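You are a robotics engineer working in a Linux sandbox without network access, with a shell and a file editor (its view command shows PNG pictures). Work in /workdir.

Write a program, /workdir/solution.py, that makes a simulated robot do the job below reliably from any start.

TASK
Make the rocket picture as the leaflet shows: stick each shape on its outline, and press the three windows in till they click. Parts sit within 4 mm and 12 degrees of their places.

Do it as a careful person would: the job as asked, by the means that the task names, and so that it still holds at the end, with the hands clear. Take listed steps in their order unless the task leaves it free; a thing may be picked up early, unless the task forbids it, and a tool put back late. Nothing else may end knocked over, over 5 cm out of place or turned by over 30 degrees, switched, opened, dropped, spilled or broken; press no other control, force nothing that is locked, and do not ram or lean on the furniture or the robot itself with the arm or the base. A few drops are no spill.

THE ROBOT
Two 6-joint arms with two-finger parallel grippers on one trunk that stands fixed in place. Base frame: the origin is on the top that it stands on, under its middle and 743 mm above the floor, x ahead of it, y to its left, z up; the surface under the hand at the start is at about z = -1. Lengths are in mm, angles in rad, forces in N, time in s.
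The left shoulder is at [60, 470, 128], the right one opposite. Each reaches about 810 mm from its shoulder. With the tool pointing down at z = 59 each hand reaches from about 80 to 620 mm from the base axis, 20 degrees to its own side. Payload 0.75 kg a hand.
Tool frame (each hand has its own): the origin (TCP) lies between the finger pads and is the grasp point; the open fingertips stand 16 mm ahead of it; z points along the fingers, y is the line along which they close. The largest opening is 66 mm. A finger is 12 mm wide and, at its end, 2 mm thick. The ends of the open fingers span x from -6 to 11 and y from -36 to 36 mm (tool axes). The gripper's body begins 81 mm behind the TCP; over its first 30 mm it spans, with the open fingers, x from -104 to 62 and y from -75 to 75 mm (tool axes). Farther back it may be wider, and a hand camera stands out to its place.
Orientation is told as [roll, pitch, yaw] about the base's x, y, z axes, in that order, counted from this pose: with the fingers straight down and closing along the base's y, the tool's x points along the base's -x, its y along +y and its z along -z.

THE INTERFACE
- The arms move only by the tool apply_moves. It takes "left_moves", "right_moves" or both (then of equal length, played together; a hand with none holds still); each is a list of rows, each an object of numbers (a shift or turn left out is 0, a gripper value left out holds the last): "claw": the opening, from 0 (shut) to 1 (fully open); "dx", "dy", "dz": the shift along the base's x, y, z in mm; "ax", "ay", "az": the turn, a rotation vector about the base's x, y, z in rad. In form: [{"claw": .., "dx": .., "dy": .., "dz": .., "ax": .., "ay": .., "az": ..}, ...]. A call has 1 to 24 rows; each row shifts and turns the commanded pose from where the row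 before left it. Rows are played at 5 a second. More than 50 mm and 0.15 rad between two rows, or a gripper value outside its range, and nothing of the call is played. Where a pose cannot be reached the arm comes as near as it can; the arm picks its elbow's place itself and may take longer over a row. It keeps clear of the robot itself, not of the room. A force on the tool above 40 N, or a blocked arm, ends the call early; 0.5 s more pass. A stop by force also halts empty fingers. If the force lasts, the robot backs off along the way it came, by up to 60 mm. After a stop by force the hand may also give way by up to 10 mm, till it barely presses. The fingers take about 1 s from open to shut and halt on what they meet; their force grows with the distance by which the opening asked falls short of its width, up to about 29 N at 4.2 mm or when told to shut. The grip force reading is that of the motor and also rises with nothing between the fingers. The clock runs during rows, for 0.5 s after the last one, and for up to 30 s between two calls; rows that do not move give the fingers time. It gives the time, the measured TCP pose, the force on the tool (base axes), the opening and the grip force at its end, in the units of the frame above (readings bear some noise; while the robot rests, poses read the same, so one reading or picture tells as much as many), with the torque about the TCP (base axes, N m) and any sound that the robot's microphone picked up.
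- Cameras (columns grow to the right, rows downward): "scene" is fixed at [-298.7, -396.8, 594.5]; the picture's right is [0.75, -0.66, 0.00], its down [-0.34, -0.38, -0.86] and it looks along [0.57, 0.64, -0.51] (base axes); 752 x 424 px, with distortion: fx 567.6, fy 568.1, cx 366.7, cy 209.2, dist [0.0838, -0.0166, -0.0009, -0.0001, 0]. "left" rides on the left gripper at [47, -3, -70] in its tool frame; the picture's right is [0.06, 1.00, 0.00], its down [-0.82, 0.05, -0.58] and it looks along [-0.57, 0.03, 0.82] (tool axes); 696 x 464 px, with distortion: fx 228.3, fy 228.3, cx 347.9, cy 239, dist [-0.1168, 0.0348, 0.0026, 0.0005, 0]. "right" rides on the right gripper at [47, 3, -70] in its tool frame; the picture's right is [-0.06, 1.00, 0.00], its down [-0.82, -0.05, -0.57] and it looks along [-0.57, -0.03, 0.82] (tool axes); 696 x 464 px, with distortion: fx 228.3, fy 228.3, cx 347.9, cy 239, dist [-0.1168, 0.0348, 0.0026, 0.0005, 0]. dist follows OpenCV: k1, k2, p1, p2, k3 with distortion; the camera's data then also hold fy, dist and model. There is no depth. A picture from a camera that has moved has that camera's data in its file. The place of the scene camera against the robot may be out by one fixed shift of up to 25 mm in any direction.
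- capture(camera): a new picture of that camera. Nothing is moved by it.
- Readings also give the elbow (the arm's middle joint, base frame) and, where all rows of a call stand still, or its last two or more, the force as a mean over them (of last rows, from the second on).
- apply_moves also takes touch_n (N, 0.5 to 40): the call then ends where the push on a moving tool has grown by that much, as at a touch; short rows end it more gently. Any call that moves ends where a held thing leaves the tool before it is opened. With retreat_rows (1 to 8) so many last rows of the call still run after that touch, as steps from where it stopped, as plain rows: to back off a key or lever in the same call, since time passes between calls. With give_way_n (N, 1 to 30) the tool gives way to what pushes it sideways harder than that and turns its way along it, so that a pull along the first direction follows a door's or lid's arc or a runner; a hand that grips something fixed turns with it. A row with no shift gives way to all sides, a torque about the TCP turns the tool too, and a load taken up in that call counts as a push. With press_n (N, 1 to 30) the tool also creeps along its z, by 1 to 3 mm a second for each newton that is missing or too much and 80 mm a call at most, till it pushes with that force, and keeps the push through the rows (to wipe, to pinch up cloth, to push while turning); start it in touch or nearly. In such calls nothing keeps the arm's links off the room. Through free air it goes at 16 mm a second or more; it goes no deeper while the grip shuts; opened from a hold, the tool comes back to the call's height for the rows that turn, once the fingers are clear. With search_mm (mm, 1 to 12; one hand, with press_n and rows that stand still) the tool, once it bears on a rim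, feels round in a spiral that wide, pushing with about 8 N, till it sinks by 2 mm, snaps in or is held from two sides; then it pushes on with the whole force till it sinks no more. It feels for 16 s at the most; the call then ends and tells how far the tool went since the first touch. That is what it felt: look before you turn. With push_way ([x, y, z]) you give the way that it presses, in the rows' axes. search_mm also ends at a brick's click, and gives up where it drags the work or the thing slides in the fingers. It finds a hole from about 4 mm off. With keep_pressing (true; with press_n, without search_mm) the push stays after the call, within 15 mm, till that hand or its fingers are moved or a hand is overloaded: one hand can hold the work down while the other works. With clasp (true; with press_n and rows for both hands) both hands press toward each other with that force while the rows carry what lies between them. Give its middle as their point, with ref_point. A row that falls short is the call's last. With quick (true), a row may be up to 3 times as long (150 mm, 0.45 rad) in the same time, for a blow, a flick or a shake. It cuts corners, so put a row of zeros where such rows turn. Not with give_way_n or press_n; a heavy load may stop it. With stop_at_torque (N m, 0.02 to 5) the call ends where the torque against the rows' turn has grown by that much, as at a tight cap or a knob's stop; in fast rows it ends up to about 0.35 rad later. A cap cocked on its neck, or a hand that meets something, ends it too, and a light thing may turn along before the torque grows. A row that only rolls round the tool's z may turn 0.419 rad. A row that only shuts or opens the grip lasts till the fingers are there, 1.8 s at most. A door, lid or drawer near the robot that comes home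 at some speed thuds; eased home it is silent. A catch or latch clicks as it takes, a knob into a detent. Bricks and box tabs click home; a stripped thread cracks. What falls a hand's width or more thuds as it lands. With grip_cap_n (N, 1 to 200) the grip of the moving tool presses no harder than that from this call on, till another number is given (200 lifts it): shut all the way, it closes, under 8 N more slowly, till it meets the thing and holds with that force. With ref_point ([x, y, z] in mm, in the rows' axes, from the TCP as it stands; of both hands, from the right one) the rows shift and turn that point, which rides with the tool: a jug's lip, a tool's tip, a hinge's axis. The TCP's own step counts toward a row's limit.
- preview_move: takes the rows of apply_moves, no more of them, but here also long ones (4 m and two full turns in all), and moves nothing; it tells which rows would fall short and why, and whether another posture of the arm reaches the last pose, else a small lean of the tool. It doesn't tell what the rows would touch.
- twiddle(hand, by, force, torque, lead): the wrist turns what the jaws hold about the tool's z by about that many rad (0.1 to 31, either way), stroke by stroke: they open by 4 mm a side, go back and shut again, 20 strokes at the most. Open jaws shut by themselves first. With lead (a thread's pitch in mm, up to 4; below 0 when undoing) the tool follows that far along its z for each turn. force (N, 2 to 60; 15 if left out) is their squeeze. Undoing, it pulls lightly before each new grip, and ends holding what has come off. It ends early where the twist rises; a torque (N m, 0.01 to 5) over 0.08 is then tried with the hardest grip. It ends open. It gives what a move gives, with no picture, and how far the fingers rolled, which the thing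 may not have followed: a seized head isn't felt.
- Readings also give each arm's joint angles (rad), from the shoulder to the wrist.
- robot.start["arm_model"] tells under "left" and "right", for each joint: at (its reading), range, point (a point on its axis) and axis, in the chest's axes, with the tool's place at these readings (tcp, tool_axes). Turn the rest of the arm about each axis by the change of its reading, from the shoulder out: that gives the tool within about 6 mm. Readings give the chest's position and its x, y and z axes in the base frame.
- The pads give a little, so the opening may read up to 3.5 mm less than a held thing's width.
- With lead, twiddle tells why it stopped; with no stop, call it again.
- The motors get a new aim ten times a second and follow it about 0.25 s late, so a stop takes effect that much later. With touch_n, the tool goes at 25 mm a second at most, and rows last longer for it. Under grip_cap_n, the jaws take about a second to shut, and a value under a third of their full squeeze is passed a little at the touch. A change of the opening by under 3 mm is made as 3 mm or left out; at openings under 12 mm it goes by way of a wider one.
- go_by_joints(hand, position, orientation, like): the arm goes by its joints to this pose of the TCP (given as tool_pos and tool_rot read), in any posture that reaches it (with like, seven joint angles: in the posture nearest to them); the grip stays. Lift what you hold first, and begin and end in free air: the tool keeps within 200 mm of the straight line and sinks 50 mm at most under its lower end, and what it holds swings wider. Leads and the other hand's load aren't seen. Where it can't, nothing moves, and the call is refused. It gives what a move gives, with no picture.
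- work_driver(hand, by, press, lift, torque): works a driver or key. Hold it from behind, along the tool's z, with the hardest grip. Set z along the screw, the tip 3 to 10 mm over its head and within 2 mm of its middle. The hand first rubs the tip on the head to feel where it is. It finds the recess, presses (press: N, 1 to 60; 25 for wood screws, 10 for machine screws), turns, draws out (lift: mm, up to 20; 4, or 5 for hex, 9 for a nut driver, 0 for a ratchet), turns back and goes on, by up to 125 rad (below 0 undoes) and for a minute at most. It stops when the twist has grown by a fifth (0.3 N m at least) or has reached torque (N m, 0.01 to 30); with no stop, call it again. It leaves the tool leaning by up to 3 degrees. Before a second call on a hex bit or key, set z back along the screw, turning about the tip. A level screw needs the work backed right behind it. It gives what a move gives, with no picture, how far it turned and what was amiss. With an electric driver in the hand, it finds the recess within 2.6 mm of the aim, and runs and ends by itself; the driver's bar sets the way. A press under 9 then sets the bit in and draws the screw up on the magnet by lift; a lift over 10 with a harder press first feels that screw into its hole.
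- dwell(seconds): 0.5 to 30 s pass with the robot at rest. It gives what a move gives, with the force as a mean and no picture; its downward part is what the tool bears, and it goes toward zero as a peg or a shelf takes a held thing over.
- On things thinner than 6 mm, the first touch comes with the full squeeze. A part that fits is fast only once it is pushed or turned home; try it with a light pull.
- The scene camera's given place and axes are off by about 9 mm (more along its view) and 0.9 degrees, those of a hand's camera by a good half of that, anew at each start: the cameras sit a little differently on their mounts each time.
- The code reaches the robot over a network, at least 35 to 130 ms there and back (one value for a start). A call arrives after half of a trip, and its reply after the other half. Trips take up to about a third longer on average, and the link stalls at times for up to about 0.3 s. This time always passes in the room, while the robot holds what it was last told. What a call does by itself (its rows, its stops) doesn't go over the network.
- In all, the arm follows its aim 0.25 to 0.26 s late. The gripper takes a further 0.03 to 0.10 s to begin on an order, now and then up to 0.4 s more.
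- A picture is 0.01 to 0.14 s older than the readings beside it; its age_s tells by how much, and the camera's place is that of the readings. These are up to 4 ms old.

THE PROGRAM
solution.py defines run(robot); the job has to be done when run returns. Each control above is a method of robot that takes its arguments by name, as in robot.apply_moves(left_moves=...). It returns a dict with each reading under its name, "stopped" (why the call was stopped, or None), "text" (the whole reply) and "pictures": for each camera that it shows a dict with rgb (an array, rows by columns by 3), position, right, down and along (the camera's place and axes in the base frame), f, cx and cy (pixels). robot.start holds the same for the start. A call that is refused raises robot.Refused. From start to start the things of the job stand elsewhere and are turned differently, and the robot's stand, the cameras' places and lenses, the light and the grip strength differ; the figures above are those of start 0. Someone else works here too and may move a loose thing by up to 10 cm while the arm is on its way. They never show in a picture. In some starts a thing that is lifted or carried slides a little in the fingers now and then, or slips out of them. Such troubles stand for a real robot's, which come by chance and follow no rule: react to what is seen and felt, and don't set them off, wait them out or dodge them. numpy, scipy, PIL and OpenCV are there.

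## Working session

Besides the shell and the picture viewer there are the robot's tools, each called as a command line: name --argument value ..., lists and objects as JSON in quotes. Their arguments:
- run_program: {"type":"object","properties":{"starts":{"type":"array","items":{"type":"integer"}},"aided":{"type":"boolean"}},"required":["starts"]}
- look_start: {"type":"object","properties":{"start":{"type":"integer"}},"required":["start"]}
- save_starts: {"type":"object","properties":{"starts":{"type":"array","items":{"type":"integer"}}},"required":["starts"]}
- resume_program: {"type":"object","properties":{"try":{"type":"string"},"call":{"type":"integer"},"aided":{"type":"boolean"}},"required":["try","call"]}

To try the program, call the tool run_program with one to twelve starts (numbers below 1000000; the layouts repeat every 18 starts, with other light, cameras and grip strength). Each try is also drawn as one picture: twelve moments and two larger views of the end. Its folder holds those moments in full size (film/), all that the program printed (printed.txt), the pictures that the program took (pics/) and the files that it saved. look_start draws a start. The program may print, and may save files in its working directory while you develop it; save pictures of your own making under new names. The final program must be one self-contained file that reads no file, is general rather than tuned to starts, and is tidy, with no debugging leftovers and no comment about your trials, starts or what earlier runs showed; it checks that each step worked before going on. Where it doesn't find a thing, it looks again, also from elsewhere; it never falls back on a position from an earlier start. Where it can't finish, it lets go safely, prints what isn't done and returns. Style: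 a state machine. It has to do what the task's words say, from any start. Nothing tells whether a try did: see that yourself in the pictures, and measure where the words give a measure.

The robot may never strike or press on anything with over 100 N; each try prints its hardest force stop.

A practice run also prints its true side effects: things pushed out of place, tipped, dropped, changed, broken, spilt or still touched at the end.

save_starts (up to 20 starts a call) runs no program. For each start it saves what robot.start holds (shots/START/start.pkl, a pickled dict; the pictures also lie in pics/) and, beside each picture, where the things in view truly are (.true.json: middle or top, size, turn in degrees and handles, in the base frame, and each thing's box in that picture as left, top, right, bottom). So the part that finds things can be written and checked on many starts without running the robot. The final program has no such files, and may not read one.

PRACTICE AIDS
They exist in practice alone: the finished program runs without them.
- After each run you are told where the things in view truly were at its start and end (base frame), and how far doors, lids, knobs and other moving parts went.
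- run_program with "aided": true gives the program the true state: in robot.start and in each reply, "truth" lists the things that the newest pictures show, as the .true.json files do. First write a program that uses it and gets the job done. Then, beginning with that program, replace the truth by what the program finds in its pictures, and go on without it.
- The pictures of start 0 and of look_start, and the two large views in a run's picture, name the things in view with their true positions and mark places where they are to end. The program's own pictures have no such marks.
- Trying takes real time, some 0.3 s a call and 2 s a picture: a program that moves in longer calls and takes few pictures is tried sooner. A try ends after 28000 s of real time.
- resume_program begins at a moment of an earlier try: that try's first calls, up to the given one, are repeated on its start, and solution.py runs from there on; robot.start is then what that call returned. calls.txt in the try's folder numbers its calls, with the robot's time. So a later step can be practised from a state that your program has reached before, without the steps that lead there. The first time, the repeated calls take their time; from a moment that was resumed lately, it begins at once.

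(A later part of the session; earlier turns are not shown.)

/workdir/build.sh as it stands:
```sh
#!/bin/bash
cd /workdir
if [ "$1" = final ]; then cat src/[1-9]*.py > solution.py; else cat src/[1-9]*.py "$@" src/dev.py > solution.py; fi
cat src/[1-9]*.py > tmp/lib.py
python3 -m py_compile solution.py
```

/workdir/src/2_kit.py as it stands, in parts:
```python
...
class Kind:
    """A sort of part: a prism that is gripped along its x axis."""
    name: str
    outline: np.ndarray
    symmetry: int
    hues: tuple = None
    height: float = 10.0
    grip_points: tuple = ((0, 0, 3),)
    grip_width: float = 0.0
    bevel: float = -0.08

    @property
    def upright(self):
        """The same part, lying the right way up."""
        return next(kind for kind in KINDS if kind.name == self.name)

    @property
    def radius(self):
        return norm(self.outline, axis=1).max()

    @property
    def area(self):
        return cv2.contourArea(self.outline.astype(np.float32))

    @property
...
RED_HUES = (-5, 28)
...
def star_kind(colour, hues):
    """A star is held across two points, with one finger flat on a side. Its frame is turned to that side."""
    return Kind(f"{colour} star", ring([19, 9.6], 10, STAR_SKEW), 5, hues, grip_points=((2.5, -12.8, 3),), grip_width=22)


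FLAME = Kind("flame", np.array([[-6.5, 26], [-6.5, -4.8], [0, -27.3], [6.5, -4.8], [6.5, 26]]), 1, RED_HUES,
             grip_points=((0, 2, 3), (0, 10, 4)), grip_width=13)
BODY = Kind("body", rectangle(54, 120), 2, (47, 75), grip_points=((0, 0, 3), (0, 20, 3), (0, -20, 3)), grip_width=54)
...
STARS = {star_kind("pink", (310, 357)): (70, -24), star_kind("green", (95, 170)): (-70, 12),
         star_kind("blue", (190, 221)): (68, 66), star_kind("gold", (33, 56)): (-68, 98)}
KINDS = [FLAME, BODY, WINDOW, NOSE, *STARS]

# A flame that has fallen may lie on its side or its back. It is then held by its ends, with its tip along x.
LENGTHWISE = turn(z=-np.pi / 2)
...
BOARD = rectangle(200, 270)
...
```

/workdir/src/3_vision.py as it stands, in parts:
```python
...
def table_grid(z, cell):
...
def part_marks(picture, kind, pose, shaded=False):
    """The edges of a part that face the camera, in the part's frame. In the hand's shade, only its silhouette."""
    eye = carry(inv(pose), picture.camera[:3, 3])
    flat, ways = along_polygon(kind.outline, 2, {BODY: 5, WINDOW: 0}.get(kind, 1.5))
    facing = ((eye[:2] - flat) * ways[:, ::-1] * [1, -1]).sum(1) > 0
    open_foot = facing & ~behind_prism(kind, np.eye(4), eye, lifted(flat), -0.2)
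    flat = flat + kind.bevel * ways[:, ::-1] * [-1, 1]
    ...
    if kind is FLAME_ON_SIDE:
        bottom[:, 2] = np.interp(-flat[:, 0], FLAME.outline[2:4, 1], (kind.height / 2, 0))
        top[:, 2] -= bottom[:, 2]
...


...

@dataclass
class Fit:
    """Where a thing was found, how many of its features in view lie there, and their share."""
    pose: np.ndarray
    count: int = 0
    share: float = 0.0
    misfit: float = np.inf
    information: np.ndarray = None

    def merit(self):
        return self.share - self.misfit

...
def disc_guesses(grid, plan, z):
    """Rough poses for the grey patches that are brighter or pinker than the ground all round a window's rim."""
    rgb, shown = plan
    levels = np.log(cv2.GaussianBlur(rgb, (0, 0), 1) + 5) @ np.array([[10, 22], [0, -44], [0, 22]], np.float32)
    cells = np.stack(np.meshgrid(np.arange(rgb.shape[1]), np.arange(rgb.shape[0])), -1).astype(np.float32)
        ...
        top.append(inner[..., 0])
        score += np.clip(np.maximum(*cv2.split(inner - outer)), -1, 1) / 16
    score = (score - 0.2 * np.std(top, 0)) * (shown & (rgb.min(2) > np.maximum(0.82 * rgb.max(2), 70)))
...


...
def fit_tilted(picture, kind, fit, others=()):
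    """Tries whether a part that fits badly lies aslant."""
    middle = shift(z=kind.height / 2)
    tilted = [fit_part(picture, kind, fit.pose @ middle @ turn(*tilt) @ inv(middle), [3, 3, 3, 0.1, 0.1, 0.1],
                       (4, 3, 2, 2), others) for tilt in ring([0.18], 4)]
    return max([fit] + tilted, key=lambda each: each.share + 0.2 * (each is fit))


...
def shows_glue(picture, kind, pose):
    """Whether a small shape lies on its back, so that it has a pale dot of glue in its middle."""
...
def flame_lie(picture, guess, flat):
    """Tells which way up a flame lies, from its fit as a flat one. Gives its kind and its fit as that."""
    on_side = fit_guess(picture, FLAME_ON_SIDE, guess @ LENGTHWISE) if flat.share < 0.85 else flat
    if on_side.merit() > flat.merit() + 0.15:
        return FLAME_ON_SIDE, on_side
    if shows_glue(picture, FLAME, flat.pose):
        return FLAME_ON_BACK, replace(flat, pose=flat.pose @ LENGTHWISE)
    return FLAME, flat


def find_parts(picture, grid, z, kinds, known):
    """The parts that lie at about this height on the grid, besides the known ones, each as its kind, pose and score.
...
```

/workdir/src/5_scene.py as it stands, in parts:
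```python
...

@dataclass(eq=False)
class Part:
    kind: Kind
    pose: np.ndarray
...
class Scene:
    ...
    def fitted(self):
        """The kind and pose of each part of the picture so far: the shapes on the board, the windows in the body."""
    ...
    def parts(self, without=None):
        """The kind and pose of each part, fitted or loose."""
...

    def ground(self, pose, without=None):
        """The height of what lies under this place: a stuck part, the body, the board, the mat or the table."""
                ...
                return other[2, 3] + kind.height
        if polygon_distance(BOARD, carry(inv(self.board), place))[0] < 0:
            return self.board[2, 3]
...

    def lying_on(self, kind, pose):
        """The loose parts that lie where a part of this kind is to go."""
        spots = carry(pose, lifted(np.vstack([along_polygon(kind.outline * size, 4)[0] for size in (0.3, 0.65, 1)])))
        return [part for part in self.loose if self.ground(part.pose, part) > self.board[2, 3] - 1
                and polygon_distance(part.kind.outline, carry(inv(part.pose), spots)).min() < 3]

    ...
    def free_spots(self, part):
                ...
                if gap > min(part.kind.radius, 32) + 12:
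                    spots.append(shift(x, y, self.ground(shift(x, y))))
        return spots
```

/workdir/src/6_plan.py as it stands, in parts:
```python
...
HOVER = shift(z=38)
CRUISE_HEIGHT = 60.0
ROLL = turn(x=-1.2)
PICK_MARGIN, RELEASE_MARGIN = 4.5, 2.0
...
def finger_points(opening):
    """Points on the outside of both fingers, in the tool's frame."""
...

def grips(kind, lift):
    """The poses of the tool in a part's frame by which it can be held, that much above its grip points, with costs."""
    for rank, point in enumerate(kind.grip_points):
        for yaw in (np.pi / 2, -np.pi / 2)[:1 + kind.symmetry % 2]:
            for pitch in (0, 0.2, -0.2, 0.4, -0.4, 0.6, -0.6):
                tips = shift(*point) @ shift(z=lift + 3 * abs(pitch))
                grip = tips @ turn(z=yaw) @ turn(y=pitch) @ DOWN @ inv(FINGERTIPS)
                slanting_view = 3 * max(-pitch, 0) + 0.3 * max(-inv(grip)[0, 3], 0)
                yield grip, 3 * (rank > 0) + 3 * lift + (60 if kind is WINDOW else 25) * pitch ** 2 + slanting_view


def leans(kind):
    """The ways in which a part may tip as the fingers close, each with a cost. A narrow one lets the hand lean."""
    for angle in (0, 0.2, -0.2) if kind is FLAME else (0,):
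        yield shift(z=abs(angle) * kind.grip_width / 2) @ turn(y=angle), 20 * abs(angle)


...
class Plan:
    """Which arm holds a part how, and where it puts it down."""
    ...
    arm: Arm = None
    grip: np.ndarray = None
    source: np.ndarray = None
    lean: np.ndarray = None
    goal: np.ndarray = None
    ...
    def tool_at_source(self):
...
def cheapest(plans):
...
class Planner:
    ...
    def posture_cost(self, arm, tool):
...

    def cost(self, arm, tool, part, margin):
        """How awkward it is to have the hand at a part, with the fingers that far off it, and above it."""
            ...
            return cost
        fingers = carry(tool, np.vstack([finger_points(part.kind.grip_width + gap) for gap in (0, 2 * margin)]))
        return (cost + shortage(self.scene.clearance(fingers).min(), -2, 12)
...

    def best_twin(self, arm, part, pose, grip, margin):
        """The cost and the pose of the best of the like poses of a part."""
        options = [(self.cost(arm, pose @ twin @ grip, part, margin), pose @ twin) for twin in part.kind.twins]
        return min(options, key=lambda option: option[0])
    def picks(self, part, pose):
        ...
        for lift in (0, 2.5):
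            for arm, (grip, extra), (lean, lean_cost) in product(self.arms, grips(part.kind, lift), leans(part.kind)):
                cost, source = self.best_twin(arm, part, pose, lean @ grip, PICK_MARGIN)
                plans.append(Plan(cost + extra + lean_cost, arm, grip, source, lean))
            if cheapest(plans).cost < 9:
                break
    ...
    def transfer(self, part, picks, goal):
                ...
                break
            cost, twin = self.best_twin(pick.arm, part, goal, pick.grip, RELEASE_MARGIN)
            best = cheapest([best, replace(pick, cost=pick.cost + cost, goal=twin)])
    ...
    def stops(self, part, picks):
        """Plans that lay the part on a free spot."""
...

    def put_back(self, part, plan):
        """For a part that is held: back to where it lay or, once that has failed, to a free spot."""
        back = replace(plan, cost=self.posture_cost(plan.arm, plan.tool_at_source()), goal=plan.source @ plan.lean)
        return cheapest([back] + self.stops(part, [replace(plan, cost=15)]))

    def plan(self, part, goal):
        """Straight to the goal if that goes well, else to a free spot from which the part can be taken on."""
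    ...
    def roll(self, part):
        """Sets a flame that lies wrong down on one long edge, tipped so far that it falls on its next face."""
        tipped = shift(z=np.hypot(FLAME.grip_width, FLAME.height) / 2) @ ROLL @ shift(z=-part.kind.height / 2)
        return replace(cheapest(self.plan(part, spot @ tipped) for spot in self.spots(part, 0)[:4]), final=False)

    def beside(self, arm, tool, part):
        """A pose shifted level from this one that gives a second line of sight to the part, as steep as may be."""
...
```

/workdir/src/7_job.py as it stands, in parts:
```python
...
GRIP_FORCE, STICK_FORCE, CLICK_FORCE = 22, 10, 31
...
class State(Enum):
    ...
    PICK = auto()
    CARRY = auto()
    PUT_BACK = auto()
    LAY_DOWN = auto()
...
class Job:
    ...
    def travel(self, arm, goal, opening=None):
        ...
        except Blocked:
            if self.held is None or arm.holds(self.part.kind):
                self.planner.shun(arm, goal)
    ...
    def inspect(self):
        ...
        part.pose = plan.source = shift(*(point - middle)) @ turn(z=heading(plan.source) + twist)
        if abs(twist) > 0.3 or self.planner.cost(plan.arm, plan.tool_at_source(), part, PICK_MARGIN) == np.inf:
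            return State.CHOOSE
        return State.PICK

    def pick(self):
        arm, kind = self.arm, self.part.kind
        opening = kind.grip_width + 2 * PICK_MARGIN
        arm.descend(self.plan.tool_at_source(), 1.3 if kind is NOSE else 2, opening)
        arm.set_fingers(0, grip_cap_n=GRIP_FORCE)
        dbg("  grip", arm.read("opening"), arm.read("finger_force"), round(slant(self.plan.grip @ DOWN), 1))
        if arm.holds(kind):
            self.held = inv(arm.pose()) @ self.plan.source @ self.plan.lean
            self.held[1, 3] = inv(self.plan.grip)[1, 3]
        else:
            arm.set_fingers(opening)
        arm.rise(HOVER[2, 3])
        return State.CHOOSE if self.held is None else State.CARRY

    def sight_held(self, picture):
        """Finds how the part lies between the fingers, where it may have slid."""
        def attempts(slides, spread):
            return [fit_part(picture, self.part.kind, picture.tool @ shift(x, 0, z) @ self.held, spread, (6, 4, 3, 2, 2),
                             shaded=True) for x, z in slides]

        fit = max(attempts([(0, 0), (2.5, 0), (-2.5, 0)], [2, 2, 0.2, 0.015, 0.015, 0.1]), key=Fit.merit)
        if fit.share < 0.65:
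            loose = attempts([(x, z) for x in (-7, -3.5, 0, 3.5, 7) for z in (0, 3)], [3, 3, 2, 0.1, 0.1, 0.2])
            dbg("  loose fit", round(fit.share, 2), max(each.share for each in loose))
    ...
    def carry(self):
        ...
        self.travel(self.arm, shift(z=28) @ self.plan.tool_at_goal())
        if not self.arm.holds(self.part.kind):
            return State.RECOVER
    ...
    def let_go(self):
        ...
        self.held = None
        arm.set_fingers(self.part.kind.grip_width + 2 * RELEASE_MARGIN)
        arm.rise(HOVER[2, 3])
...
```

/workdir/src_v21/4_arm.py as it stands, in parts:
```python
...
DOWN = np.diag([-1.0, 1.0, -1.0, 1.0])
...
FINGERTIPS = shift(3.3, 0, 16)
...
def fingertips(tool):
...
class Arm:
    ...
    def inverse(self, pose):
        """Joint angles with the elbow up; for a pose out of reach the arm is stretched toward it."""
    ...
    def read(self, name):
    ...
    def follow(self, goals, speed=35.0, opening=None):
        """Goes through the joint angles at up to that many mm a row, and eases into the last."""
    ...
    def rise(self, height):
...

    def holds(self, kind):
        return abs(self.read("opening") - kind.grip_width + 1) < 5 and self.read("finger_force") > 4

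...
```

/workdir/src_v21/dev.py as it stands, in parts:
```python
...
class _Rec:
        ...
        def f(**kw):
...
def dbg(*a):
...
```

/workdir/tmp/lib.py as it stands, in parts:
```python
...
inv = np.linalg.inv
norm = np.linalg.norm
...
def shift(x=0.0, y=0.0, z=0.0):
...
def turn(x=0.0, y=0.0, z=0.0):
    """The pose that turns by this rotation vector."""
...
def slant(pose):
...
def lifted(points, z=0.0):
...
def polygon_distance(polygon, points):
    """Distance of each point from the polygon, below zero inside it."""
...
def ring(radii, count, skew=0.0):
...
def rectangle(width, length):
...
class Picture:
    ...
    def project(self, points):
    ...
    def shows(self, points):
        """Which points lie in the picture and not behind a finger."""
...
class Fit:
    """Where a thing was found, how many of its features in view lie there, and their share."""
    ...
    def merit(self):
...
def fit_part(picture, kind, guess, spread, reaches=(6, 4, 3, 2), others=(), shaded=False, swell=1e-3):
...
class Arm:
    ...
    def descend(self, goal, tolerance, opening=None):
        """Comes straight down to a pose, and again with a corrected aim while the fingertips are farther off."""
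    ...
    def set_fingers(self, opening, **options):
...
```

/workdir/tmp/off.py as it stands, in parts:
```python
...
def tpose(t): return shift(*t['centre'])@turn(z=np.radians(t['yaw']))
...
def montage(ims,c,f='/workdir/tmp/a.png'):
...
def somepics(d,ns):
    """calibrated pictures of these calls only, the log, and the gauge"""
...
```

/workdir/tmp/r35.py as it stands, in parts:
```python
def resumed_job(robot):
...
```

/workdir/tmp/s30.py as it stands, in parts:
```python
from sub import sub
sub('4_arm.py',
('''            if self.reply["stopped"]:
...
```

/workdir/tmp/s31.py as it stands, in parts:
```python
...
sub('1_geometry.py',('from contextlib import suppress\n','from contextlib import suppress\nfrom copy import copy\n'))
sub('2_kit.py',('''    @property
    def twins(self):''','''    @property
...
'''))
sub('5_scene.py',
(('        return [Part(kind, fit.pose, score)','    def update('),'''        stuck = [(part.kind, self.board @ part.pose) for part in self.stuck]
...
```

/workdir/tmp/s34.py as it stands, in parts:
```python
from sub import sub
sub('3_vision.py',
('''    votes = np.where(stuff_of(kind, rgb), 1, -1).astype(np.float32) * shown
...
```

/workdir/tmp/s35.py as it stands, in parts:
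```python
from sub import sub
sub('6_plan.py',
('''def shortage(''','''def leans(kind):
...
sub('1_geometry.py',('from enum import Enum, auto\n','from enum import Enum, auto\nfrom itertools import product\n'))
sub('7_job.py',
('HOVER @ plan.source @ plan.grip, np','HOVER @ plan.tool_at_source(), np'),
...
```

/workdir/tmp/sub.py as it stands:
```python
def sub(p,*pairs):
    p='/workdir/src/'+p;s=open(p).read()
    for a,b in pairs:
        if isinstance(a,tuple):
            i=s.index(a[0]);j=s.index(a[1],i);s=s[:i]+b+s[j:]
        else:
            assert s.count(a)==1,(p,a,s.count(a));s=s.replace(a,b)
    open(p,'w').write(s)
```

```bash
cd /workdir/tmp && python - <<'E'
from sub import sub
sub('2_kit.py',('''@dataclass(eq=False)
class Kind:
    """A sort of part: a prism that is gripped along its x axis."""''','''@dataclass
class Hold:
    """Where the fingertips meet a part, its width there, and the angle from its x axis to the line of the grip."""
    point: tuple
    width: float
    angle: float = 0.0


@dataclass(eq=False)
class Kind:
    """A sort of part: a prism, with its holds in order of preference."""'''),
('''    hues: tuple = None
    height: float = 10.0
    grip_points: tuple = ((0, 0, 3),)
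    grip_width: float = 0.0
''','''    hues: tuple = None
    holds: tuple = ()
    height: float = 10.0
'''),
('''    @property
    def area(self):''','''    @property
    def inner_radius(self):
        return -polygon_distance(self.outline, np.zeros((1, 2)))[0]

    @property
    def area(self):'''),
('hues, grip_points=((2.5, -12.8, 3),), grip_width=22)','hues, (Hold((2.5, -12.8, 3), 22),))'),
(('             grip_points=((0, 2, 3)','STARS = '),'''             (Hold((0, 2, 3), 13), Hold((0, 10, 4), 13)))
BODY = Kind("body", rectangle(54, 120), 2, (47, 75), tuple(Hold((0, y, 3), 54) for y in (0, 20, -20)))
WINDOW = Kind("window", ring([12], 24), 12, holds=(Hold((0, 0, 6), 24),), height=13, bevel=0.12)
NOSE = Kind("nose", ring([31], 3), 3, RED_HUES, (Hold((0, -13.5, 4), 53.7),))
'''),
(('# A flame that has fallen','\nBOARD = '),'''# A flame that has fallen may lie on its back or its side. To be rolled over, it is held by its ends.
BY_THE_ENDS = Hold((0, 0, 3), 52, np.pi / 2)
FLAME_ON_BACK = replace(FLAME, holds=(BY_THE_ENDS, FLAME.holds[0]))
FLAME_ON_SIDE = replace(FLAME, outline=rectangle(10, 52), height=13, holds=(BY_THE_ENDS, Hold((0, 4, 3), 10)))
'''))
sub('3_vision.py',('guess @ LENGTHWISE','guess'),
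('''    if shows_glue(picture, FLAME, flat.pose):
        return FLAME_ON_BACK, replace(flat, pose=flat.pose @ LENGTHWISE)
    return FLAME, flat
''','''    return (FLAME_ON_BACK if shows_glue(picture, FLAME, flat.pose) else FLAME), flat
'''),
('np.interp(-flat[:, 0], FLAME','np.interp(flat[:, 1], FLAME'))
sub('4_arm.py',('''    def holds(self, kind):
        return abs(self.read("opening") - kind.grip_width + 1)''','''    def holds(self, width):
        return abs(self.read("opening") - width + 1)'''))
sub('5_scene.py',(('    def ground(self','        if polygon_distance(BOARD'),'''    def ground(self, pose, part):
        """The height of what a part rests on at this place: a stuck part, the body, the board, the mat or the table."""
        place = pose[None, :3, 3]
        for kind, other in self.fitted() + [each for each in self.parts(part) if each[0] is BODY]:
            if polygon_distance(kind.outline, carry(inv(other), place))[0] < min(part.kind.inner_radius - 5, 7):
                return other[2, 3] + kind.height
'''),('self.ground(shift(x, y))','self.ground(shift(x, y), part)'))
sub('6_plan.py',('ROLL = turn(x=-1.2)','ROLL = turn(y=1.2)'),
(('def grips(','def leans'),'''def grips(kind, lift):
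    """The poses of the tool in a part's frame, that much above its holds, each with the width held and a cost."""
    for rank, hold in enumerate(kind.holds):
        for yaw in (np.pi / 2, -np.pi / 2)[:1 + kind.symmetry % 2]:
            for pitch in (0, 0.2, -0.2, 0.4, -0.4, 0.6, -0.6):
                tips = shift(*hold.point) @ shift(z=lift + 3 * abs(pitch))
                grip = tips @ turn(z=hold.angle + yaw) @ turn(y=pitch) @ DOWN @ inv(FINGERTIPS)
                slanting_view = 3 * max(-pitch, 0) + 0.3 * max(-inv(grip)[0, 3], 0)
                slanting_hand = (60 if kind is WINDOW else 25) * pitch ** 2
                yield grip, hold.width, 3 * (rank > 0) + 3 * lift + slanting_hand + slanting_view


'''),
('kind.grip_width / 2','kind.inner_radius'),
('''    grip: np.ndarray = None
''','''    grip: np.ndarray = None
    width: float = 0.0
'''),
('def cost(self, arm, tool, part, margin):','def cost(self, arm, tool, part, width, margin):'),
('finger_points(part.kind.grip_width + gap)','finger_points(width + gap)'),
('def best_twin(self, arm, part, pose, grip, margin):','def best_twin(self, arm, part, pose, grip, width, margin):'),
('pose @ twin @ grip, part, margin)','pose @ twin @ grip, part, width, margin)'),
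(('            for arm, (grip, extra)','            if cheapest(plans).cost < 9'),'''            ways = product(self.arms, grips(part.kind, lift), leans(part.kind))
            for arm, (grip, width, grip_cost), (lean, lean_cost) in ways:
                cost, source = self.best_twin(arm, part, pose, lean @ grip, width, PICK_MARGIN)
                plans.append(Plan(cost + grip_cost + lean_cost, arm, grip, width, source, lean))
'''),
('goal, pick.grip, RELEASE_MARGIN','goal, pick.grip, pick.width, RELEASE_MARGIN'),
('np.hypot(FLAME.grip_width, FLAME.height) / 2','np.hypot(FLAME.height, FLAME_ON_SIDE.height) / 2'),
('''    def beside(self''','''    def peeling(self, arm, kind, held):
        """The pose of the tool that tips a held part over its edge at one finger, so that its glue lets go."""
        foot = carry(held, lifted(kind.outline))
        options = []
        for _, y, z in foot[[foot[:, 1].argmin(), foot[:, 1].argmax()]]:
            options.append(arm.pose() @ shift(0, y, z) @ turn(x=np.clip(4 / y, -0.3, 0.3)) @ shift(0, -y, -z))
        return min(options, key=lambda tool: self.posture_cost(arm, tool) + self.posture_cost(arm, HOVER @ tool))

    def beside(self'''))
sub('7_job.py',('or arm.holds(self.part.kind)','or arm.holds(self.plan.width)'),
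('if not self.arm.holds(self.part.kind)','if not self.arm.holds(self.plan.width)'),
('self.part.kind.grip_width + 2','self.plan.width + 2'),
('opening = kind.grip_width + 2','opening = self.plan.width + 2'),
('if arm.holds(kind):','if arm.holds(self.plan.width):'),
('''        if abs(twist) > 0.3 or self.planner.cost(plan.arm, plan.tool_at_source(), part, PICK_MARGIN) == np.inf:
            return State.CHOOSE
        return State.PICK
''','''        cost = self.planner.cost(plan.arm, plan.tool_at_source(), part, plan.width, PICK_MARGIN)
        return State.PICK if abs(twist) < 0.3 and cost < np.inf else State.CHOOSE
'''))
E
python mkres.py /workdir/runs/034_start1014 > res.py
cat > e29.py <<'E'
def run(robot):
    job=resumed_job(robot)
    arm=min(job.arms,key=lambda a:a.read('opening'));job.arm=arm
    kind={'r':BODY,'n':NOSE,'f':FLAME}[KEY]
    def show(tag):
        T=arm.reply['truth'];tp=fingertips(arm.pose())
        t=min([t for t in T if t['name'][0]==KEY],key=lambda t:norm(t['centre']-tp));b=[t for t in T if t['name'][0]=='p'][0]
        print(tag,t['centre'],t['tilt'],b['centre'],b['tilt'],tp,arm.read('wrist_force'),arm.read('opening'));return t
    t=show('start')
    pose=job.G@tpose(t)@shift(0,-7.75*(KEY=='n'),-5)
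    held=inv(arm.pose())@pose;up=arm.pose()
    arm.follow([arm.inverse(job.planner.peeling(arm,kind,held))],1.5);show('peeled')
    arm.rise(38);show('risen')
E
echo "KEY='r'" > key.py; cd ..; ./build.sh tmp/res.py tmp/key.py tmp/e29.py
```

```text
(no output)
```

resume_program --try "034_start1014" --call 202 --aided true

```text
start 1014: the program ran to its end; ended at 467 s after 8 calls; force stops 0; side effects: rc body is still touched; picture: runs/035_start1014/film.png
truly, at the start (base frame, mm): picture board middle [346.0, 97.0, 1.0], turned -97.0 degrees; rocket body middle [436.0, 366.0, 4.0], turned 34.0 degrees; nose cone middle [257.0, -225.0, 3.0], turned -44.0 degrees; flame shape middle [126.0, 152.0, 2.0], turned 139.0 degrees; flame shape middle [69.0, 185.0, 2.0], turned -157.0 degrees; flame shape middle [388.0, -62.0, 4.0], turned -177.0 degrees; flame shape middle [375.0, -248.0, 2.0], turned 110.0 degrees; star shape middle [118.0, -78.0, 2.0], turned -135.0 degrees; star shape middle [279.0, 358.0, 4.0], turned 99.0 degrees; star shape middle [128.0, 51.0, 2.0], turned -44.0 degrees; star shape middle [82.0, 265.0, 2.0], turned -147.0 degrees; window disc middle [333.0, 212.0, 5.0], turned 74.0 degrees; window disc middle [361.0, 262.0, 5.0], turned 57.0 degrees; window disc middle [338.0, -115.0, 5.0], turned 126.0 degrees; letter tile middle [287.0, -302.0, 24.0], turned -97.0 degrees; letter tile middle [203.0, -291.0, 24.0], turned -97.0 degrees
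truly, at the end (base frame, mm): picture board middle [347.0, 97.0, 1.0], turned -97.0 degrees; rocket body middle [352.0, 101.0, 52.0], turned 83.0 degrees; nose cone middle [257.0, -225.0, 3.0], turned -44.0 degrees; flame shape middle [260.0, 95.0, 8.0], turned -88.0 degrees; flame shape middle [264.0, 121.0, 8.0], turned -107.0 degrees; flame shape middle [271.0, 147.0, 8.0], turned -124.0 degrees; flame shape middle [261.0, 69.0, 8.0], turned -70.0 degrees; star shape middle [118.0, -78.0, 2.0], turned -135.0 degrees; star shape middle [128.0, 51.0, 2.0], turned -44.0 degrees; star shape middle [82.0, 265.0, 2.0], turned -147.0 degrees; window disc middle [333.0, 213.0, 5.0], turned 74.0 degrees; window disc middle [361.0, 262.0, 5.0], turned 57.0 degrees; window disc middle [338.0, -115.0, 5.0], turned 126.0 degrees; letter tile middle [360.0, -404.0, 24.0], turned -97.0 degrees; letter tile middle [272.0, -425.0, 24.0], turned -97.0 degrees; letter tile middle [280.0, -363.0, 24.0], turned -97.0 degrees
start [352.0, 99.0, 8.0] 0 [346.0, 97.0, 1.0] 0 [354.89 102.02   6.37] [-0.4  1.6  5.8] 53.1
peeled [353.0, 99.0, 16.0] 5 [347.0, 97.0, 9.0] 5 [356.03 101.92  13.18] [ 0.6 -0.2  3.9] 53.4
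risen [352.0, 101.0, 52.0] 5 [347.0, 97.0, 1.0] 0 [354.93 104.07  48.91] [-1.8  2.3 -1.8] 53.4
JUDGE 4/13 r5.8/0!! n364.8/53!! f1.7/0 f0.6/1 f0.6/0 f2.0/0 s225.1/34!! s188.9/19!! s303.9/22!! w113.4/4!! w166.1/4!! w211.7/4!!
```

```bash
cd /workdir/tmp && python - <<'E'
from sub import sub
sub('6_plan.py',('turn(x=np.clip(4 / y, -0.3, 0.3))','turn(x=PEEL_ANGLE * np.sign(y))'),('ROLL = turn(y=1.2)\n','ROLL_ANGLE, PEEL_ANGLE = 1.2, 0.28\n'),('@ ROLL @','@ turn(y=ROLL_ANGLE) @'))
E
sed -i "s/    arm.follow(\[arm.inverse(job.planner.peeling(arm,kind,held))\],1.5);show('peeled')/    goal=job.planner.peeling(arm,kind,held)\n    for s in (.4,.7,1): arm.follow([arm.inverse(stepped(up,s*step_between(up,goal)))],1.5);show('peeled')/" e29.py; cd ..; ./build.sh tmp/res.py tmp/key.py tmp/e29.py
```

```text
(no output)
```

resume_program --try "034_start1014" --call 202 --aided true

```text
start 1014: the program ran to its end; ended at 471 s after 10 calls; force stops 0; side effects: rc body is still touched; picture: runs/036_start1014/film.png
truly, at the start (base frame, mm): picture board middle [346.0, 97.0, 1.0], turned -97.0 degrees; rocket body middle [436.0, 366.0, 4.0], turned 34.0 degrees; nose cone middle [257.0, -225.0, 3.0], turned -44.0 degrees; flame shape middle [126.0, 152.0, 2.0], turned 139.0 degrees; flame shape middle [69.0, 185.0, 2.0], turned -157.0 degrees; flame shape middle [388.0, -62.0, 4.0], turned -177.0 degrees; flame shape middle [375.0, -248.0, 2.0], turned 110.0 degrees; star shape middle [118.0, -78.0, 2.0], turned -135.0 degrees; star shape middle [279.0, 358.0, 4.0], turned 99.0 degrees; star shape middle [128.0, 51.0, 2.0], turned -44.0 degrees; star shape middle [82.0, 265.0, 2.0], turned -147.0 degrees; window disc middle [333.0, 212.0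, 5.0], turned 74.0 degrees; window disc middle [361.0, 262.0, 5.0], turned 57.0 degrees; window disc middle [338.0, -115.0, 5.0], turned 126.0 degrees; letter tile middle [287.0, -302.0, 24.0], turned -97.0 degrees; letter tile middle [203.0, -291.0, 24.0], turned -97.0 degrees
truly, at the end (base frame, mm): picture board middle [346.0, 97.0, 1.0], turned -97.0 degrees; rocket body middle [351.0, 101.0, 53.0], turned 82.0 degrees; nose cone middle [257.0, -225.0, 3.0], turned -44.0 degrees; flame shape middle [260.0, 95.0, 8.0], turned -88.0 degrees; flame shape middle [263.0, 121.0, 8.0], turned -106.0 degrees; flame shape middle [270.0, 148.0, 8.0], turned -124.0 degrees; flame shape middle [260.0, 69.0, 8.0], turned -70.0 degrees; star shape middle [118.0, -78.0, 2.0], turned -135.0 degrees; star shape middle [128.0, 51.0, 2.0], turned -44.0 degrees; star shape middle [82.0, 265.0, 2.0], turned -147.0 degrees; window disc middle [333.0, 213.0, 5.0], turned 74.0 degrees; window disc middle [361.0, 262.0, 5.0], turned 57.0 degrees; window disc middle [338.0, -115.0, 5.0], turned 126.0 degrees; letter tile middle [360.0, -404.0, 24.0], turned -97.0 degrees; letter tile middle [272.0, -425.0, 24.0], turned -97.0 degrees; letter tile middle [280.0, -363.0, 24.0], turned -97.0 degrees
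start [352.0, 99.0, 8.0] 0 [346.0, 98.0, 1.0] 0 [354.79 102.12   6.37] [-1.   0.4  6.3] 53.1
peeled [353.0, 99.0, 15.0] 4 [347.0, 97.0, 8.0] 4 [355.8  102.18  12.85] [ 0.4 -0.2  3.1] 53.1
peeled [352.0, 99.0, 20.0] 8 [347.0, 97.0, 1.0] 0 [355.35 101.08  16.81] [-0.6  0.9  1. ] 53.4
peeled [351.0, 101.0, 17.0] 12 [347.0, 97.0, 1.0] 0 [353.93 102.85  13.8 ] [-0.2 -1.5 -1.5] 53.4
risen [351.0, 101.0, 53.0] 12 [346.0, 97.0, 1.0] 0 [353.78 103.34  50.01] [ 0.6 -0.1 -1.2] 53.4
JUDGE 4/13 r5.8/1!! n364.3/53!! f1.2/0 f0.6/0 f1.2/0 f2.0/0 s224.2/34!! s187.9/19!! s302.9/22!! w113.6/4!! w166.1/4!! w211.6/4!!
```

```bash
cd /workdir/tmp && python - <<'E'
from sub import sub
sub('6_plan.py',(('    def put_back','    def plan('),'''    def put_back(self, part, plan):
        """For a part that is held: back to where it lay or, once that has failed, to a free spot."""
        back = replace(plan, cost=self.posture_cost(plan.arm, plan.tool_at_source()), goal=plan.source @ plan.lean)
        return replace(back if plan.final else cheapest([back] + self.stops(part, [plan])), final=False)

'''))
sub('7_job.py',(('    def pick(self','    def sight_held'),'''    def pick(self):
        arm, plan = self.arm, self.plan
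        opening = plan.width + 2 * PICK_MARGIN
        arm.descend(plan.tool_at_source(), 1.3 if self.part.kind is NOSE else 2, opening)
        arm.set_fingers(0, grip_cap_n=GRIP_FORCE)
        dbg("  grip", arm.read("opening"), arm.read("finger_force"), round(slant(self.plan.grip @ DOWN), 1))
        if not arm.holds(plan.width):
            arm.set_fingers(opening)
            arm.rise(HOVER[2, 3])
            return State.CHOOSE
        self.held = inv(arm.pose()) @ plan.source @ plan.lean
        self.held[1, 3] = inv(plan.grip)[1, 3]
        return State.LIFT

    def lift(self):
        """Lifts the part. A shape on the board is peeled off first, or its glue might take the board along."""
        arm, kind = self.arm, self.part.kind
        if kind in SHAPES and self.scene.on_board(self.part):
            arm.follow([arm.inverse(self.planner.peeling(arm, kind, self.held))], 1.5)
        arm.rise(HOVER[2, 3])
        return State.CARRY

'''),('    CARRY = auto()\n','    LIFT = auto()\n    CARRY = auto()\n'))
sub('2_kit.py',('KINDS = [FLAME, BODY, WINDOW, NOSE, *STARS]\n','SHAPES = [FLAME, BODY, NOSE, *STARS]\nKINDS = [*SHAPES, WINDOW]\n'))
sub('5_scene.py',('''    def lying_on''','''    def on_board(self, part):
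        return self.ground(part.pose, part) > self.board[2, 3] - 1

    def lying_on'''),('if self.ground(part.pose, part) > self.board[2, 3] - 1\n','if self.on_board(part)\n'))
E
cd ..; for r in 46 1003 1016; do ./dg.sh runs/034_start$r '!!|seen window|plans|SEARCH|grip|crossing' | awk '/forced/{b=""} {b=b"\n"$0} END{print b}' | head -14 | cut -c1-90; done
```

```text
[218] !! stopped forced drop
[226] seen window [ 6.36 14.79 0.21 -5.29 -15.58 150.78] 0.45
[227] plans [(24.2, True), (3.3, True), (3.3, True)]
[231] seen window [-0.31 1.42 0.62 0.09 0.01 0. ] 0.92
[233] seen window [-0.15 0.2 -0.49 -0.01 -0.03 0. ] 0.94
[233] seen window [ 0.02 1.8 1.28 0.76 -0.1 -0. ] 0.87
[233] crossing [-0.08 -0.14 0.6 ] 0.17 -1.3
[235] grip 22.9 18.3 0.2
[265] plans [(21.7, True), (3.0, True)]
[269] seen window [ 1.89 1.25 -0.11 0.09 0.09 0. ] 0.75
[271] seen window [-2.28 -2.55 0.44 0.25 0. 0. ] 0.92
[271] crossing [ 0.84 1.24 -7.97] 0.05 -8.7
[273] grip 22.6 20.3 0.2

[266] !! stopped forced drop
[275] SEARCH window
[307] plans [(2.9, True), (3.0, True), (0.0, True)]
[317] SEARCH window
[349] plans [(2.9, True), (3.0, True), (0.0, True)]
[359] SEARCH window
[392] plans [(2.9, True), (3.0, True), (0.1, True)]
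[401] SEARCH window
[433] plans [(2.9, True), (3.0, True), (0.1, True)]
[442] seen window [ 5.22 3.14 0.11 -0.04 0.01 0. ] 0.48
[443] plans [(2.9, True), (3.0, True), (0.3, True)]
[452] SEARCH window
[484] plans [(2.9, True), (3.0, True)]

[249] !! stopped forced drop
[257] SEARCH window
[290] plans [(0.0, True)]
[299] SEARCH window
[332] plans [(0.1, True)]
[335] seen window [-2.83 2.29 0.45 0.12 -0.09 -0. ] 0.62
[343] SEARCH window
[376] plans [(10.2, True), (10.2, True), (21.7, True)]
[379] seen window [ 0.17 -0.15 -0.53 0. -0.01 -0. ] 0.88
[381] seen window [ 0.05 -0.01 0.29 -0. -0.01 -0. ] 0.95
[381] crossing [-0.02 0.02 -0.24] 0.03 -0.5
[384] grip 22.8 19.3 0.4
[410] plans [(10.8, True), (22.8, True)]
```

```bash
cd /workdir/tmp && cat > q57.py <<'E'
from off import *
# dataset: pictures with a stray window in view, plus ordinary ones
D=[];ims=[]
for d,lo,hi in (('034_start46',220,700),('034_start1003',268,480),('034_start1016',251,480),('034_start1001',470,540),('032_start1007',240,262),('032_start1008',195,215)):
    P,log,G=somepics('/workdir/runs/'+d,range(lo,hi));k=0
    for l in log:
        if l['n'] in P:
            p=P[l['n']];p.data={k:v for k,v in p.data.items()};T=[(t['name'],G@tpose(t),t['tilt']) for t in l['r']['truth']]
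            D.append((d,l['n']))
            b=[t for t in T if t[0][0]=='p']
            for t in T:
                if t[0][0]=='w' and b:
                    r=inv(b[0][1])@t[1];c=t[1][:3,3]
                    if r[2,3]>15.5 and p.shows(c[None])[0] and norm(c-p.camera[:3,3])<240 and k<4:
                        k+=1;u,v=p.project(c).astype(int);im=np.pad(p.rgb,((60,60),(60,60),(0,0)))[v:v+120,u:u+120];ims.append(cv2.resize(im,None,fx=3,fy=3,interpolation=cv2.INTER_CUBIC));print(d,l['n'],r[:3,3],t[2])
montage(ims,4)
E
timeout 400 python q57.py
```

```text
034_start46 224 [  3.29 -81.94  18.  ] 32
034_start46 238 [ -3.37 -31.22  44.  ] 1
034_start46 255 [  4.79 -82.87  18.  ] 30
034_start46 277 [-1.35  4.92 47.  ] 0
034_start1003 273 [ -1.45 -82.99  16.  ] 40
034_start1003 286 [ -1.45 -82.99  16.  ] 40
034_start1003 288 [ -1.45 -82.99  16.  ] 40
034_start1003 302 [ -1.45 -82.99  16.  ] 40
034_start1016 255 [-18.8  -53.82  18.  ] 0
034_start1016 269 [-18.8  -53.82  18.  ] 0
034_start1016 271 [-18.8  -53.82  18.  ] 0
034_start1016 285 [-18.8  -53.82  18.  ] 0
034_start1001 482 [-0.12  7.   47.  ] 0
034_start1001 497 [ 0.88  7.02 16.  ] 0
034_start1001 538 [ 2.23 44.05 49.  ] 0
```

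View /workdir/tmp/a.png

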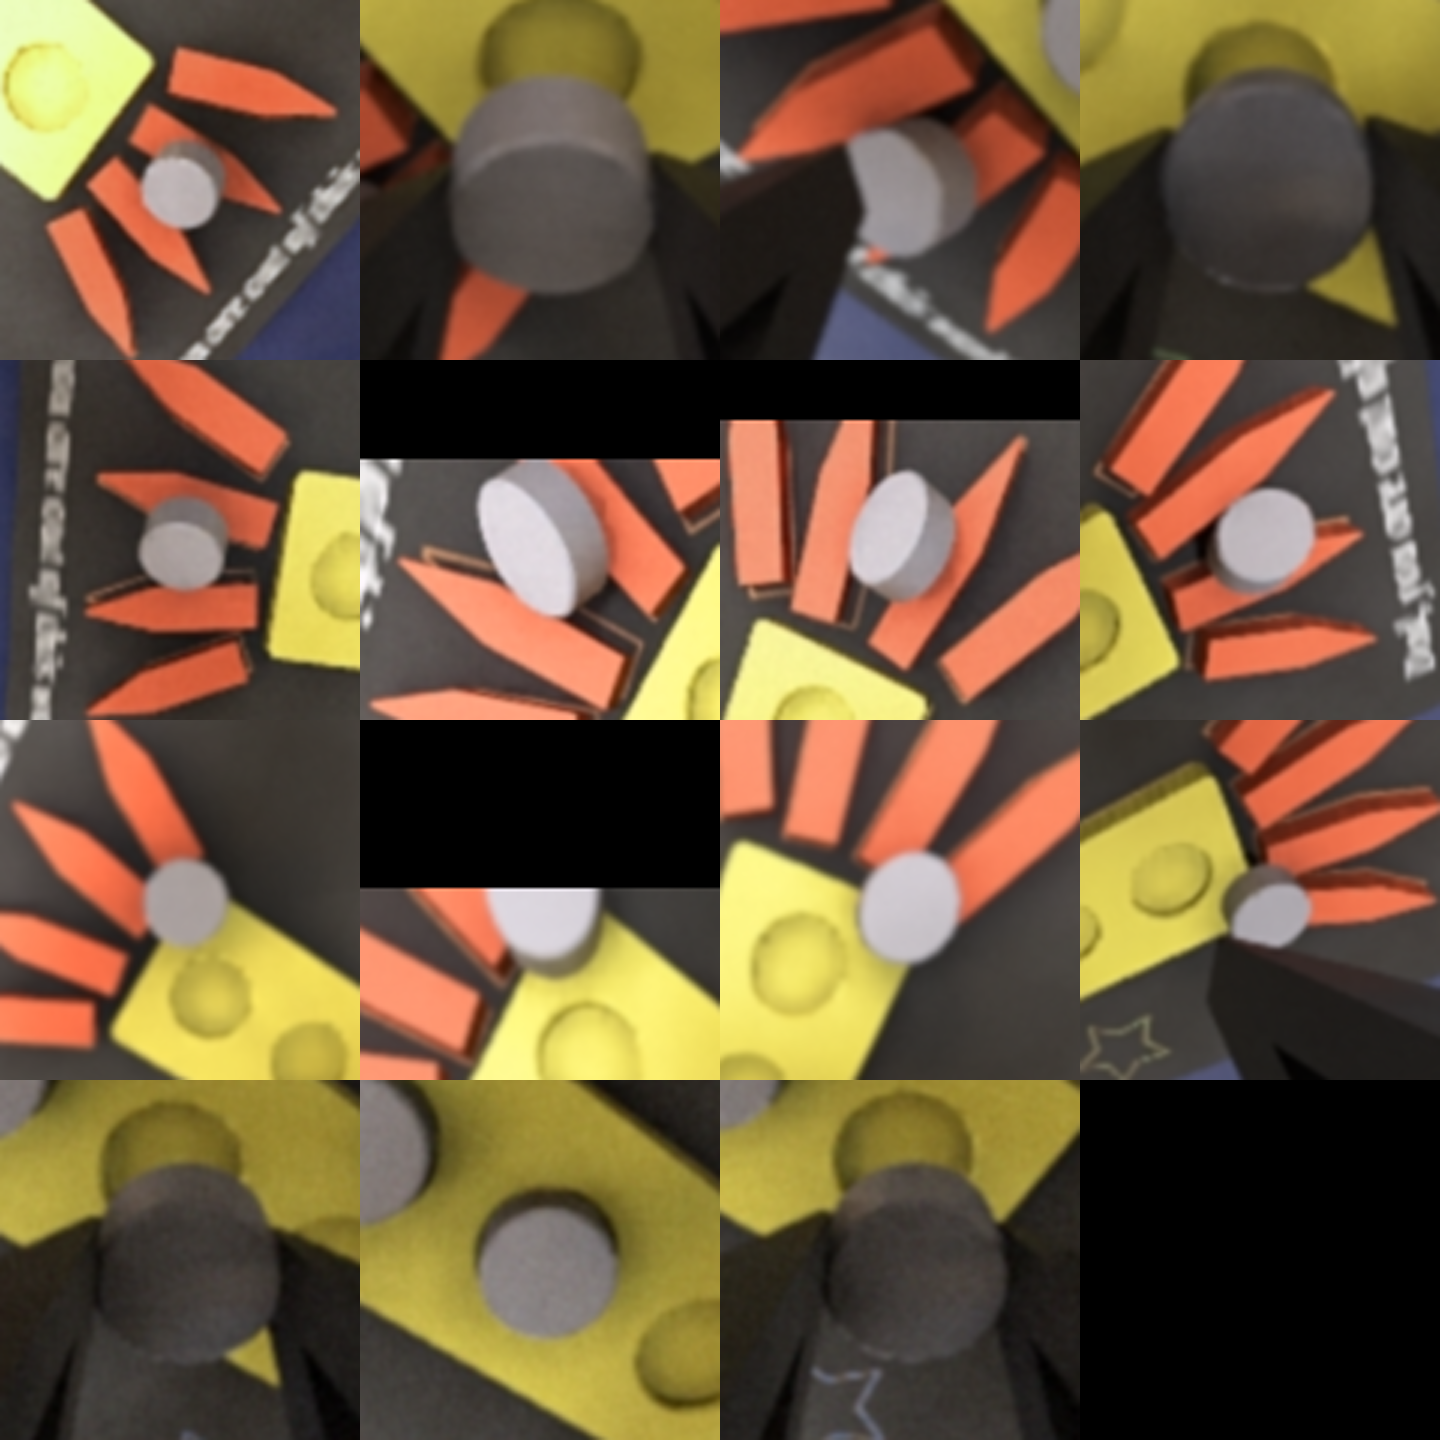

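```bash
cd /workdir/tmp && cat > q58.py <<'E'
from off import *
import collections
S=collections.defaultdict(list);FP=[]
for d,ns in (('034_start46',range(220,500)),('034_start1003',range(268,400)),('034_start1016',range(251,380)),('030_start40',range(0,32)),('030_start43',range(0,32)),('030_start44',range(0,32)),('032_start1007',range(0,32)),('032_start1008',range(0,32)),('034_start1012',range(0,32)),('030_start45',range(150,300)),('032_start1007',range(200,340))):
    P,log,G=somepics('/workdir/runs/'+d,ns);W={}
    zb=carry(G,np.array([t for l in log[:30] for t in l['r'].get('truth',[]) if t['name'][0]=='p'][0]['centre']))[2]
    for l in log:
        if l['n'] in P:
            p=P[l['n']];eye=p.camera[:3,3];T=[(carry(G,np.array(t['centre'])),t['tilt']) for t in l['r']['truth'] if t['name'][0]=='w']
            if p.opening<60: continue
            z=zb+(8 if ns[0]>210 else -3)
            F=find_parts(p,table_grid(z+13,2),z,[WINDOW],[]);C=[carry(f[1],np.array([0,0,6.5])) for f in F]
            for c,tilt in T:
                if not p.shows(c+lifted(ring([14],6))).all() or norm(c[:2]-eye[:2])>0.9*(eye[2]-c[2]): continue
                e=[norm(p.project(x)-p.project(c))*norm(c-eye)/228 for x in C];i=np.argmin(e) if e else None;ok=bool(e) and e[i]<9
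                key=('tilt' if tilt>15 else 'top' if c[2]-zb>16.5 else 'in' if c[2]-zb>12 else 'flat','near' if norm(c-eye)<240 else 'far')
                S[key].append((ok,F[i][0] is not WINDOW,np.degrees(slant(F[i][1])),C[i][2]-c[2],F[i][2]) if ok else (0,np.nan,np.nan,np.nan,np.nan))
            FP+=[(d,l['n'],x[:2].round().tolist(),round(float(f[2]),2)) for x,f in zip(C,F) if all(norm(p.project(x)-p.project(c))*norm(c-eye)/228>15 for c,_ in T) and x[0]<500]
for k,v in sorted(S.items()): v=np.array(v,float);print(k,len(v),'found %.2f aslant %.2f'%(v[:,0].mean(),np.nanmean(v[:,1])),'tilt',np.nanpercentile(v[:,2],[10,50,90]),'dz',np.nanpercentile(v[:,3],[10,50,90]),'score',np.nanpercentile(v[:,4],[10,50,90]))
print(len(FP),sorted(FP,key=lambda f:-f[3])[:10])
E
timeout 280 python q58.py 2>&1 | tail -12; python - <<'E'
from sub import sub
sub('3_vision.py',('np.array([[10, 22], [0, -44], [0, 22]], np.float32)','np.array([[10, 22, -3], [0, -44, 0], [0, 22, 3]], np.float32)'),
('np.maximum(*cv2.split(inner - outer))','(inner - outer).max(2)'),
('that are brighter or pinker than','that are brighter, pinker or bluer than'),
('for tilt in ring([0.18], 4)]','for tilt in tilts]'),
('''    middle = shift(z=kind.height / 2)
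    tilted''','''    middle, tilts = shift(z=kind.height / 2), ring([0.2, 0.6], 12) if kind is WINDOW else ring([0.18], 4)
    tilted'''))
E
timeout 280 python q58.py 2>&1 | tail -12
```

```text
('flat', 'far') 109 found 0.98 aslant 0.00 tilt [0.04 0.13 0.29] dz [-1.57  0.21 10.18] score [0.59 0.78 0.88]
('flat', 'near') 24 found 0.79 aslant 0.00 tilt [0.03 0.09 0.27] dz [-2.56 -0.76  0.48] score [0.6  0.78 0.9 ]
('in', 'far') 74 found 0.93 aslant 0.00 tilt [ 0.02  0.12 11.25] dz [-3.35  0.21  0.74] score [0.74 0.91 0.97]
('in', 'near') 54 found 0.94 aslant 0.00 tilt [ 0.03  0.16 11.  ] dz [-11.32  -0.14   0.69] score [0.64 0.86 0.98]
('tilt', 'far') 56 found 0.16 aslant 0.00 tilt [ 0.05  0.07 13.72] dz [-3.6  -2.51 -2.37] score [0.59 0.64 0.72]
('tilt', 'near') 30 found 0.17 aslant 0.00 tilt [0.04 0.05 0.07] dz [-2.38 -2.3  -2.14] score [0.63 0.67 0.77]
('top', 'far') 18 found 0.56 aslant 0.00 tilt [0.01 0.08 1.57] dz [-3.76 -3.43 -3.32] score [0.67 0.73 0.78]
('top', 'near') 14 found 0.14 aslant 0.00 tilt [1.12 5.44 9.77] dz [-2.96 -2.89 -2.82] score [0.65 0.68 0.7 ]
29 [('030_start40', 9, [461.0, 233.0], 0.68), ('034_start1016', 347, [473.0, 300.0], 0.67), ('030_start44', 7, [480.0, 297.0], 0.64), ('034_start1012', 9, [464.0, 233.0], 0.63), ('034_start1016', 369, [473.0, 294.0], 0.62), ('030_start44', 9, [485.0, 300.0], 0.62), ('034_start1012', 7, [456.0, 231.0], 0.62), ('030_start40', 7, [465.0, 232.0], 0.61), ('030_start44', 15, [484.0, 306.0], 0.61), ('034_start1016', 305, [468.0, 294.0], 0.6)]
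('flat', 'far') 109 found 0.99 aslant 0.00 tilt [0.04 0.13 0.41] dz [-1.57  0.23 10.19] score [0.59 0.78 0.88]
('flat', 'near') 24 found 0.83 aslant 0.00 tilt [0.03 0.11 0.41] dz [-2.54 -0.69  2.15] score [0.52 0.78 0.9 ]
('in', 'far') 74 found 0.97 aslant 0.00 tilt [ 0.02  0.13 12.51] dz [-1.44  0.11  0.69] score [0.74 0.91 0.98]
('in', 'near') 54 found 0.94 aslant 0.00 tilt [ 0.03  0.16 12.29] dz [-11.03  -0.17   0.69] score [0.65 0.86 0.98]
('tilt', 'far') 56 found 0.93 aslant 0.00 tilt [ 0.03  0.06 31.48] dz [-2.79 -2.37 -1.35] score [0.59 0.69 0.81]
('tilt', 'near') 30 found 0.87 aslant 0.00 tilt [ 0.02  0.13 36.38] dz [-2.81 -2.14 -1.31] score [0.56 0.72 0.89]
('top', 'far') 18 found 1.00 aslant 0.00 tilt [0.01 0.11 0.19] dz [-3.65 -3.32 -3.07] score [0.76 0.86 0.92]
('top', 'near') 14 found 1.00 aslant 0.00 tilt [0.01 0.09 0.27] dz [-3.39 -2.83 -1.68] score [0.72 0.82 0.92]
39 [('030_start40', 9, [461.0, 233.0], 0.68), ('034_start1016', 347, [473.0, 300.0], 0.67), ('034_start1016', 373, [300.0, 183.0], 0.67), ('030_start44', 7, [480.0, 297.0], 0.64), ('032_start1008', 9, [377.0, 257.0], 0.64), ('034_start1012', 9, [464.0, 233.0], 0.63), ('034_start1016', 369, [473.0, 294.0], 0.62), ('030_start44', 9, [485.0, 300.0], 0.62), ('034_start1012', 7, [456.0, 231.0], 0.62), ('034_start1016', 287, [306.0, 183.0], 0.61)]
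```

```bash
cd /workdir/tmp && cat > q59.py <<'E'
from off import *
import collections
S=collections.defaultdict(list);ims=[]
for d,ns in (('034_start46',range(220,700)),('034_start1003',range(268,600)),('034_start1016',range(251,420)),('030_start45',range(150,300)),('030_start40',range(140,300)),('032_start1008',range(9,10)),('032_start1007',range(200,340))):
    P,log,G=somepics('/workdir/runs/'+d,ns);W={}
    for l in log:
        if l['n'] in P:
            p=P[l['n']];eye=p.camera[:3,3];T=[(carry(G,np.array(t['centre'])),t['tilt']) for t in l['r']['truth'] if t['name'][0]=='w']
            for dd,n,x in (('034_start1016',373,[300,183,16]),('032_start1008',9,[377,257,3]),('034_start1016',287,[306,183,16])):
                if (dd,n)==(d,l['n']): u,v=p.project(np.array(x,float)).astype(int);ims.append(cv2.resize(np.pad(p.rgb,((40,40),(40,40),(0,0)))[v:v+80,u:u+80],None,fx=4,fy=4))
            if p.opening<60: continue
            for c,tilt in T:
                if not p.shows(c+lifted(ring([14],6))).all() or norm(c[:2]-eye[:2])>0.7*(eye[2]-c[2]) or norm(c-eye)>240: continue
                g=shift(*c)@shift(1,1,-8);r=max(2,round(800/norm(c-eye)))
                a,b=[fit_part(p,WINDOW,g,[5,5,2,.02,.02,.2],(r,max(2,r//2),2,2),shaded=s) for s in (0,1)]
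                m=shift(z=6.5);base=max(a,b,key=Fit.merit)
                t=max((fit_part(p,WINDOW,base.pose@m@turn(*k)@inv(m),[3,3,3,.1,.1,.1],(4,3,2,2)) for k in ring([.2,.6],12)),key=Fit.merit)
                S[tilt>15].append((a.share,b.share,t.share,a.merit(),b.merit(),t.merit(),t.merit()-a.merit(),t.merit()-base.merit(),np.degrees(slant(t.pose)),np.degrees(slant(t.pose))-tilt))
for k,v in S.items(): v=np.array(v);print(k,len(v));print(np.percentile(v,[0,10,50,90,100],axis=0));print(((v[:,6]>.15)&(v[:,8]>20)).mean())
montage(ims,3)
E
timeout 400 python q59.py
```

```text
True 51
[[  0.23   0.46   0.62  -0.08   0.13   0.34   0.02  -0.03   5.8  -34.2 ]
 [  0.37   0.52   0.7    0.14   0.23   0.56   0.1    0.07  10.72 -14.64]
 [  0.56   0.65   0.89   0.31   0.39   0.76   0.47   0.32  19.01  -3.2 ]
 [  0.71   0.79   0.98   0.48   0.59   0.9    0.62   0.52  37.43  -0.67]
 [  0.88   0.85   1.     0.67   0.65   0.95   0.93   0.62  38.85   7.7 ]]
0.43137254901960786
False 157
[[ 0.28  0.56  0.65  0.01  0.26  0.45 -0.09 -0.4   0.36  0.36]
 [ 0.73  0.68  0.89  0.52  0.43  0.75  0.   -0.02  2.9   2.9 ]
 [ 0.91  0.88  0.97  0.75  0.72  0.85  0.08  0.05  8.24  8.24]
 [ 1.    0.98  1.    0.88  0.89  0.95  0.33  0.28 11.94 11.94]
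 [ 1.    1.    1.    0.98  0.98  0.99  0.77  0.56 34.25 34.25]]
0.0
```

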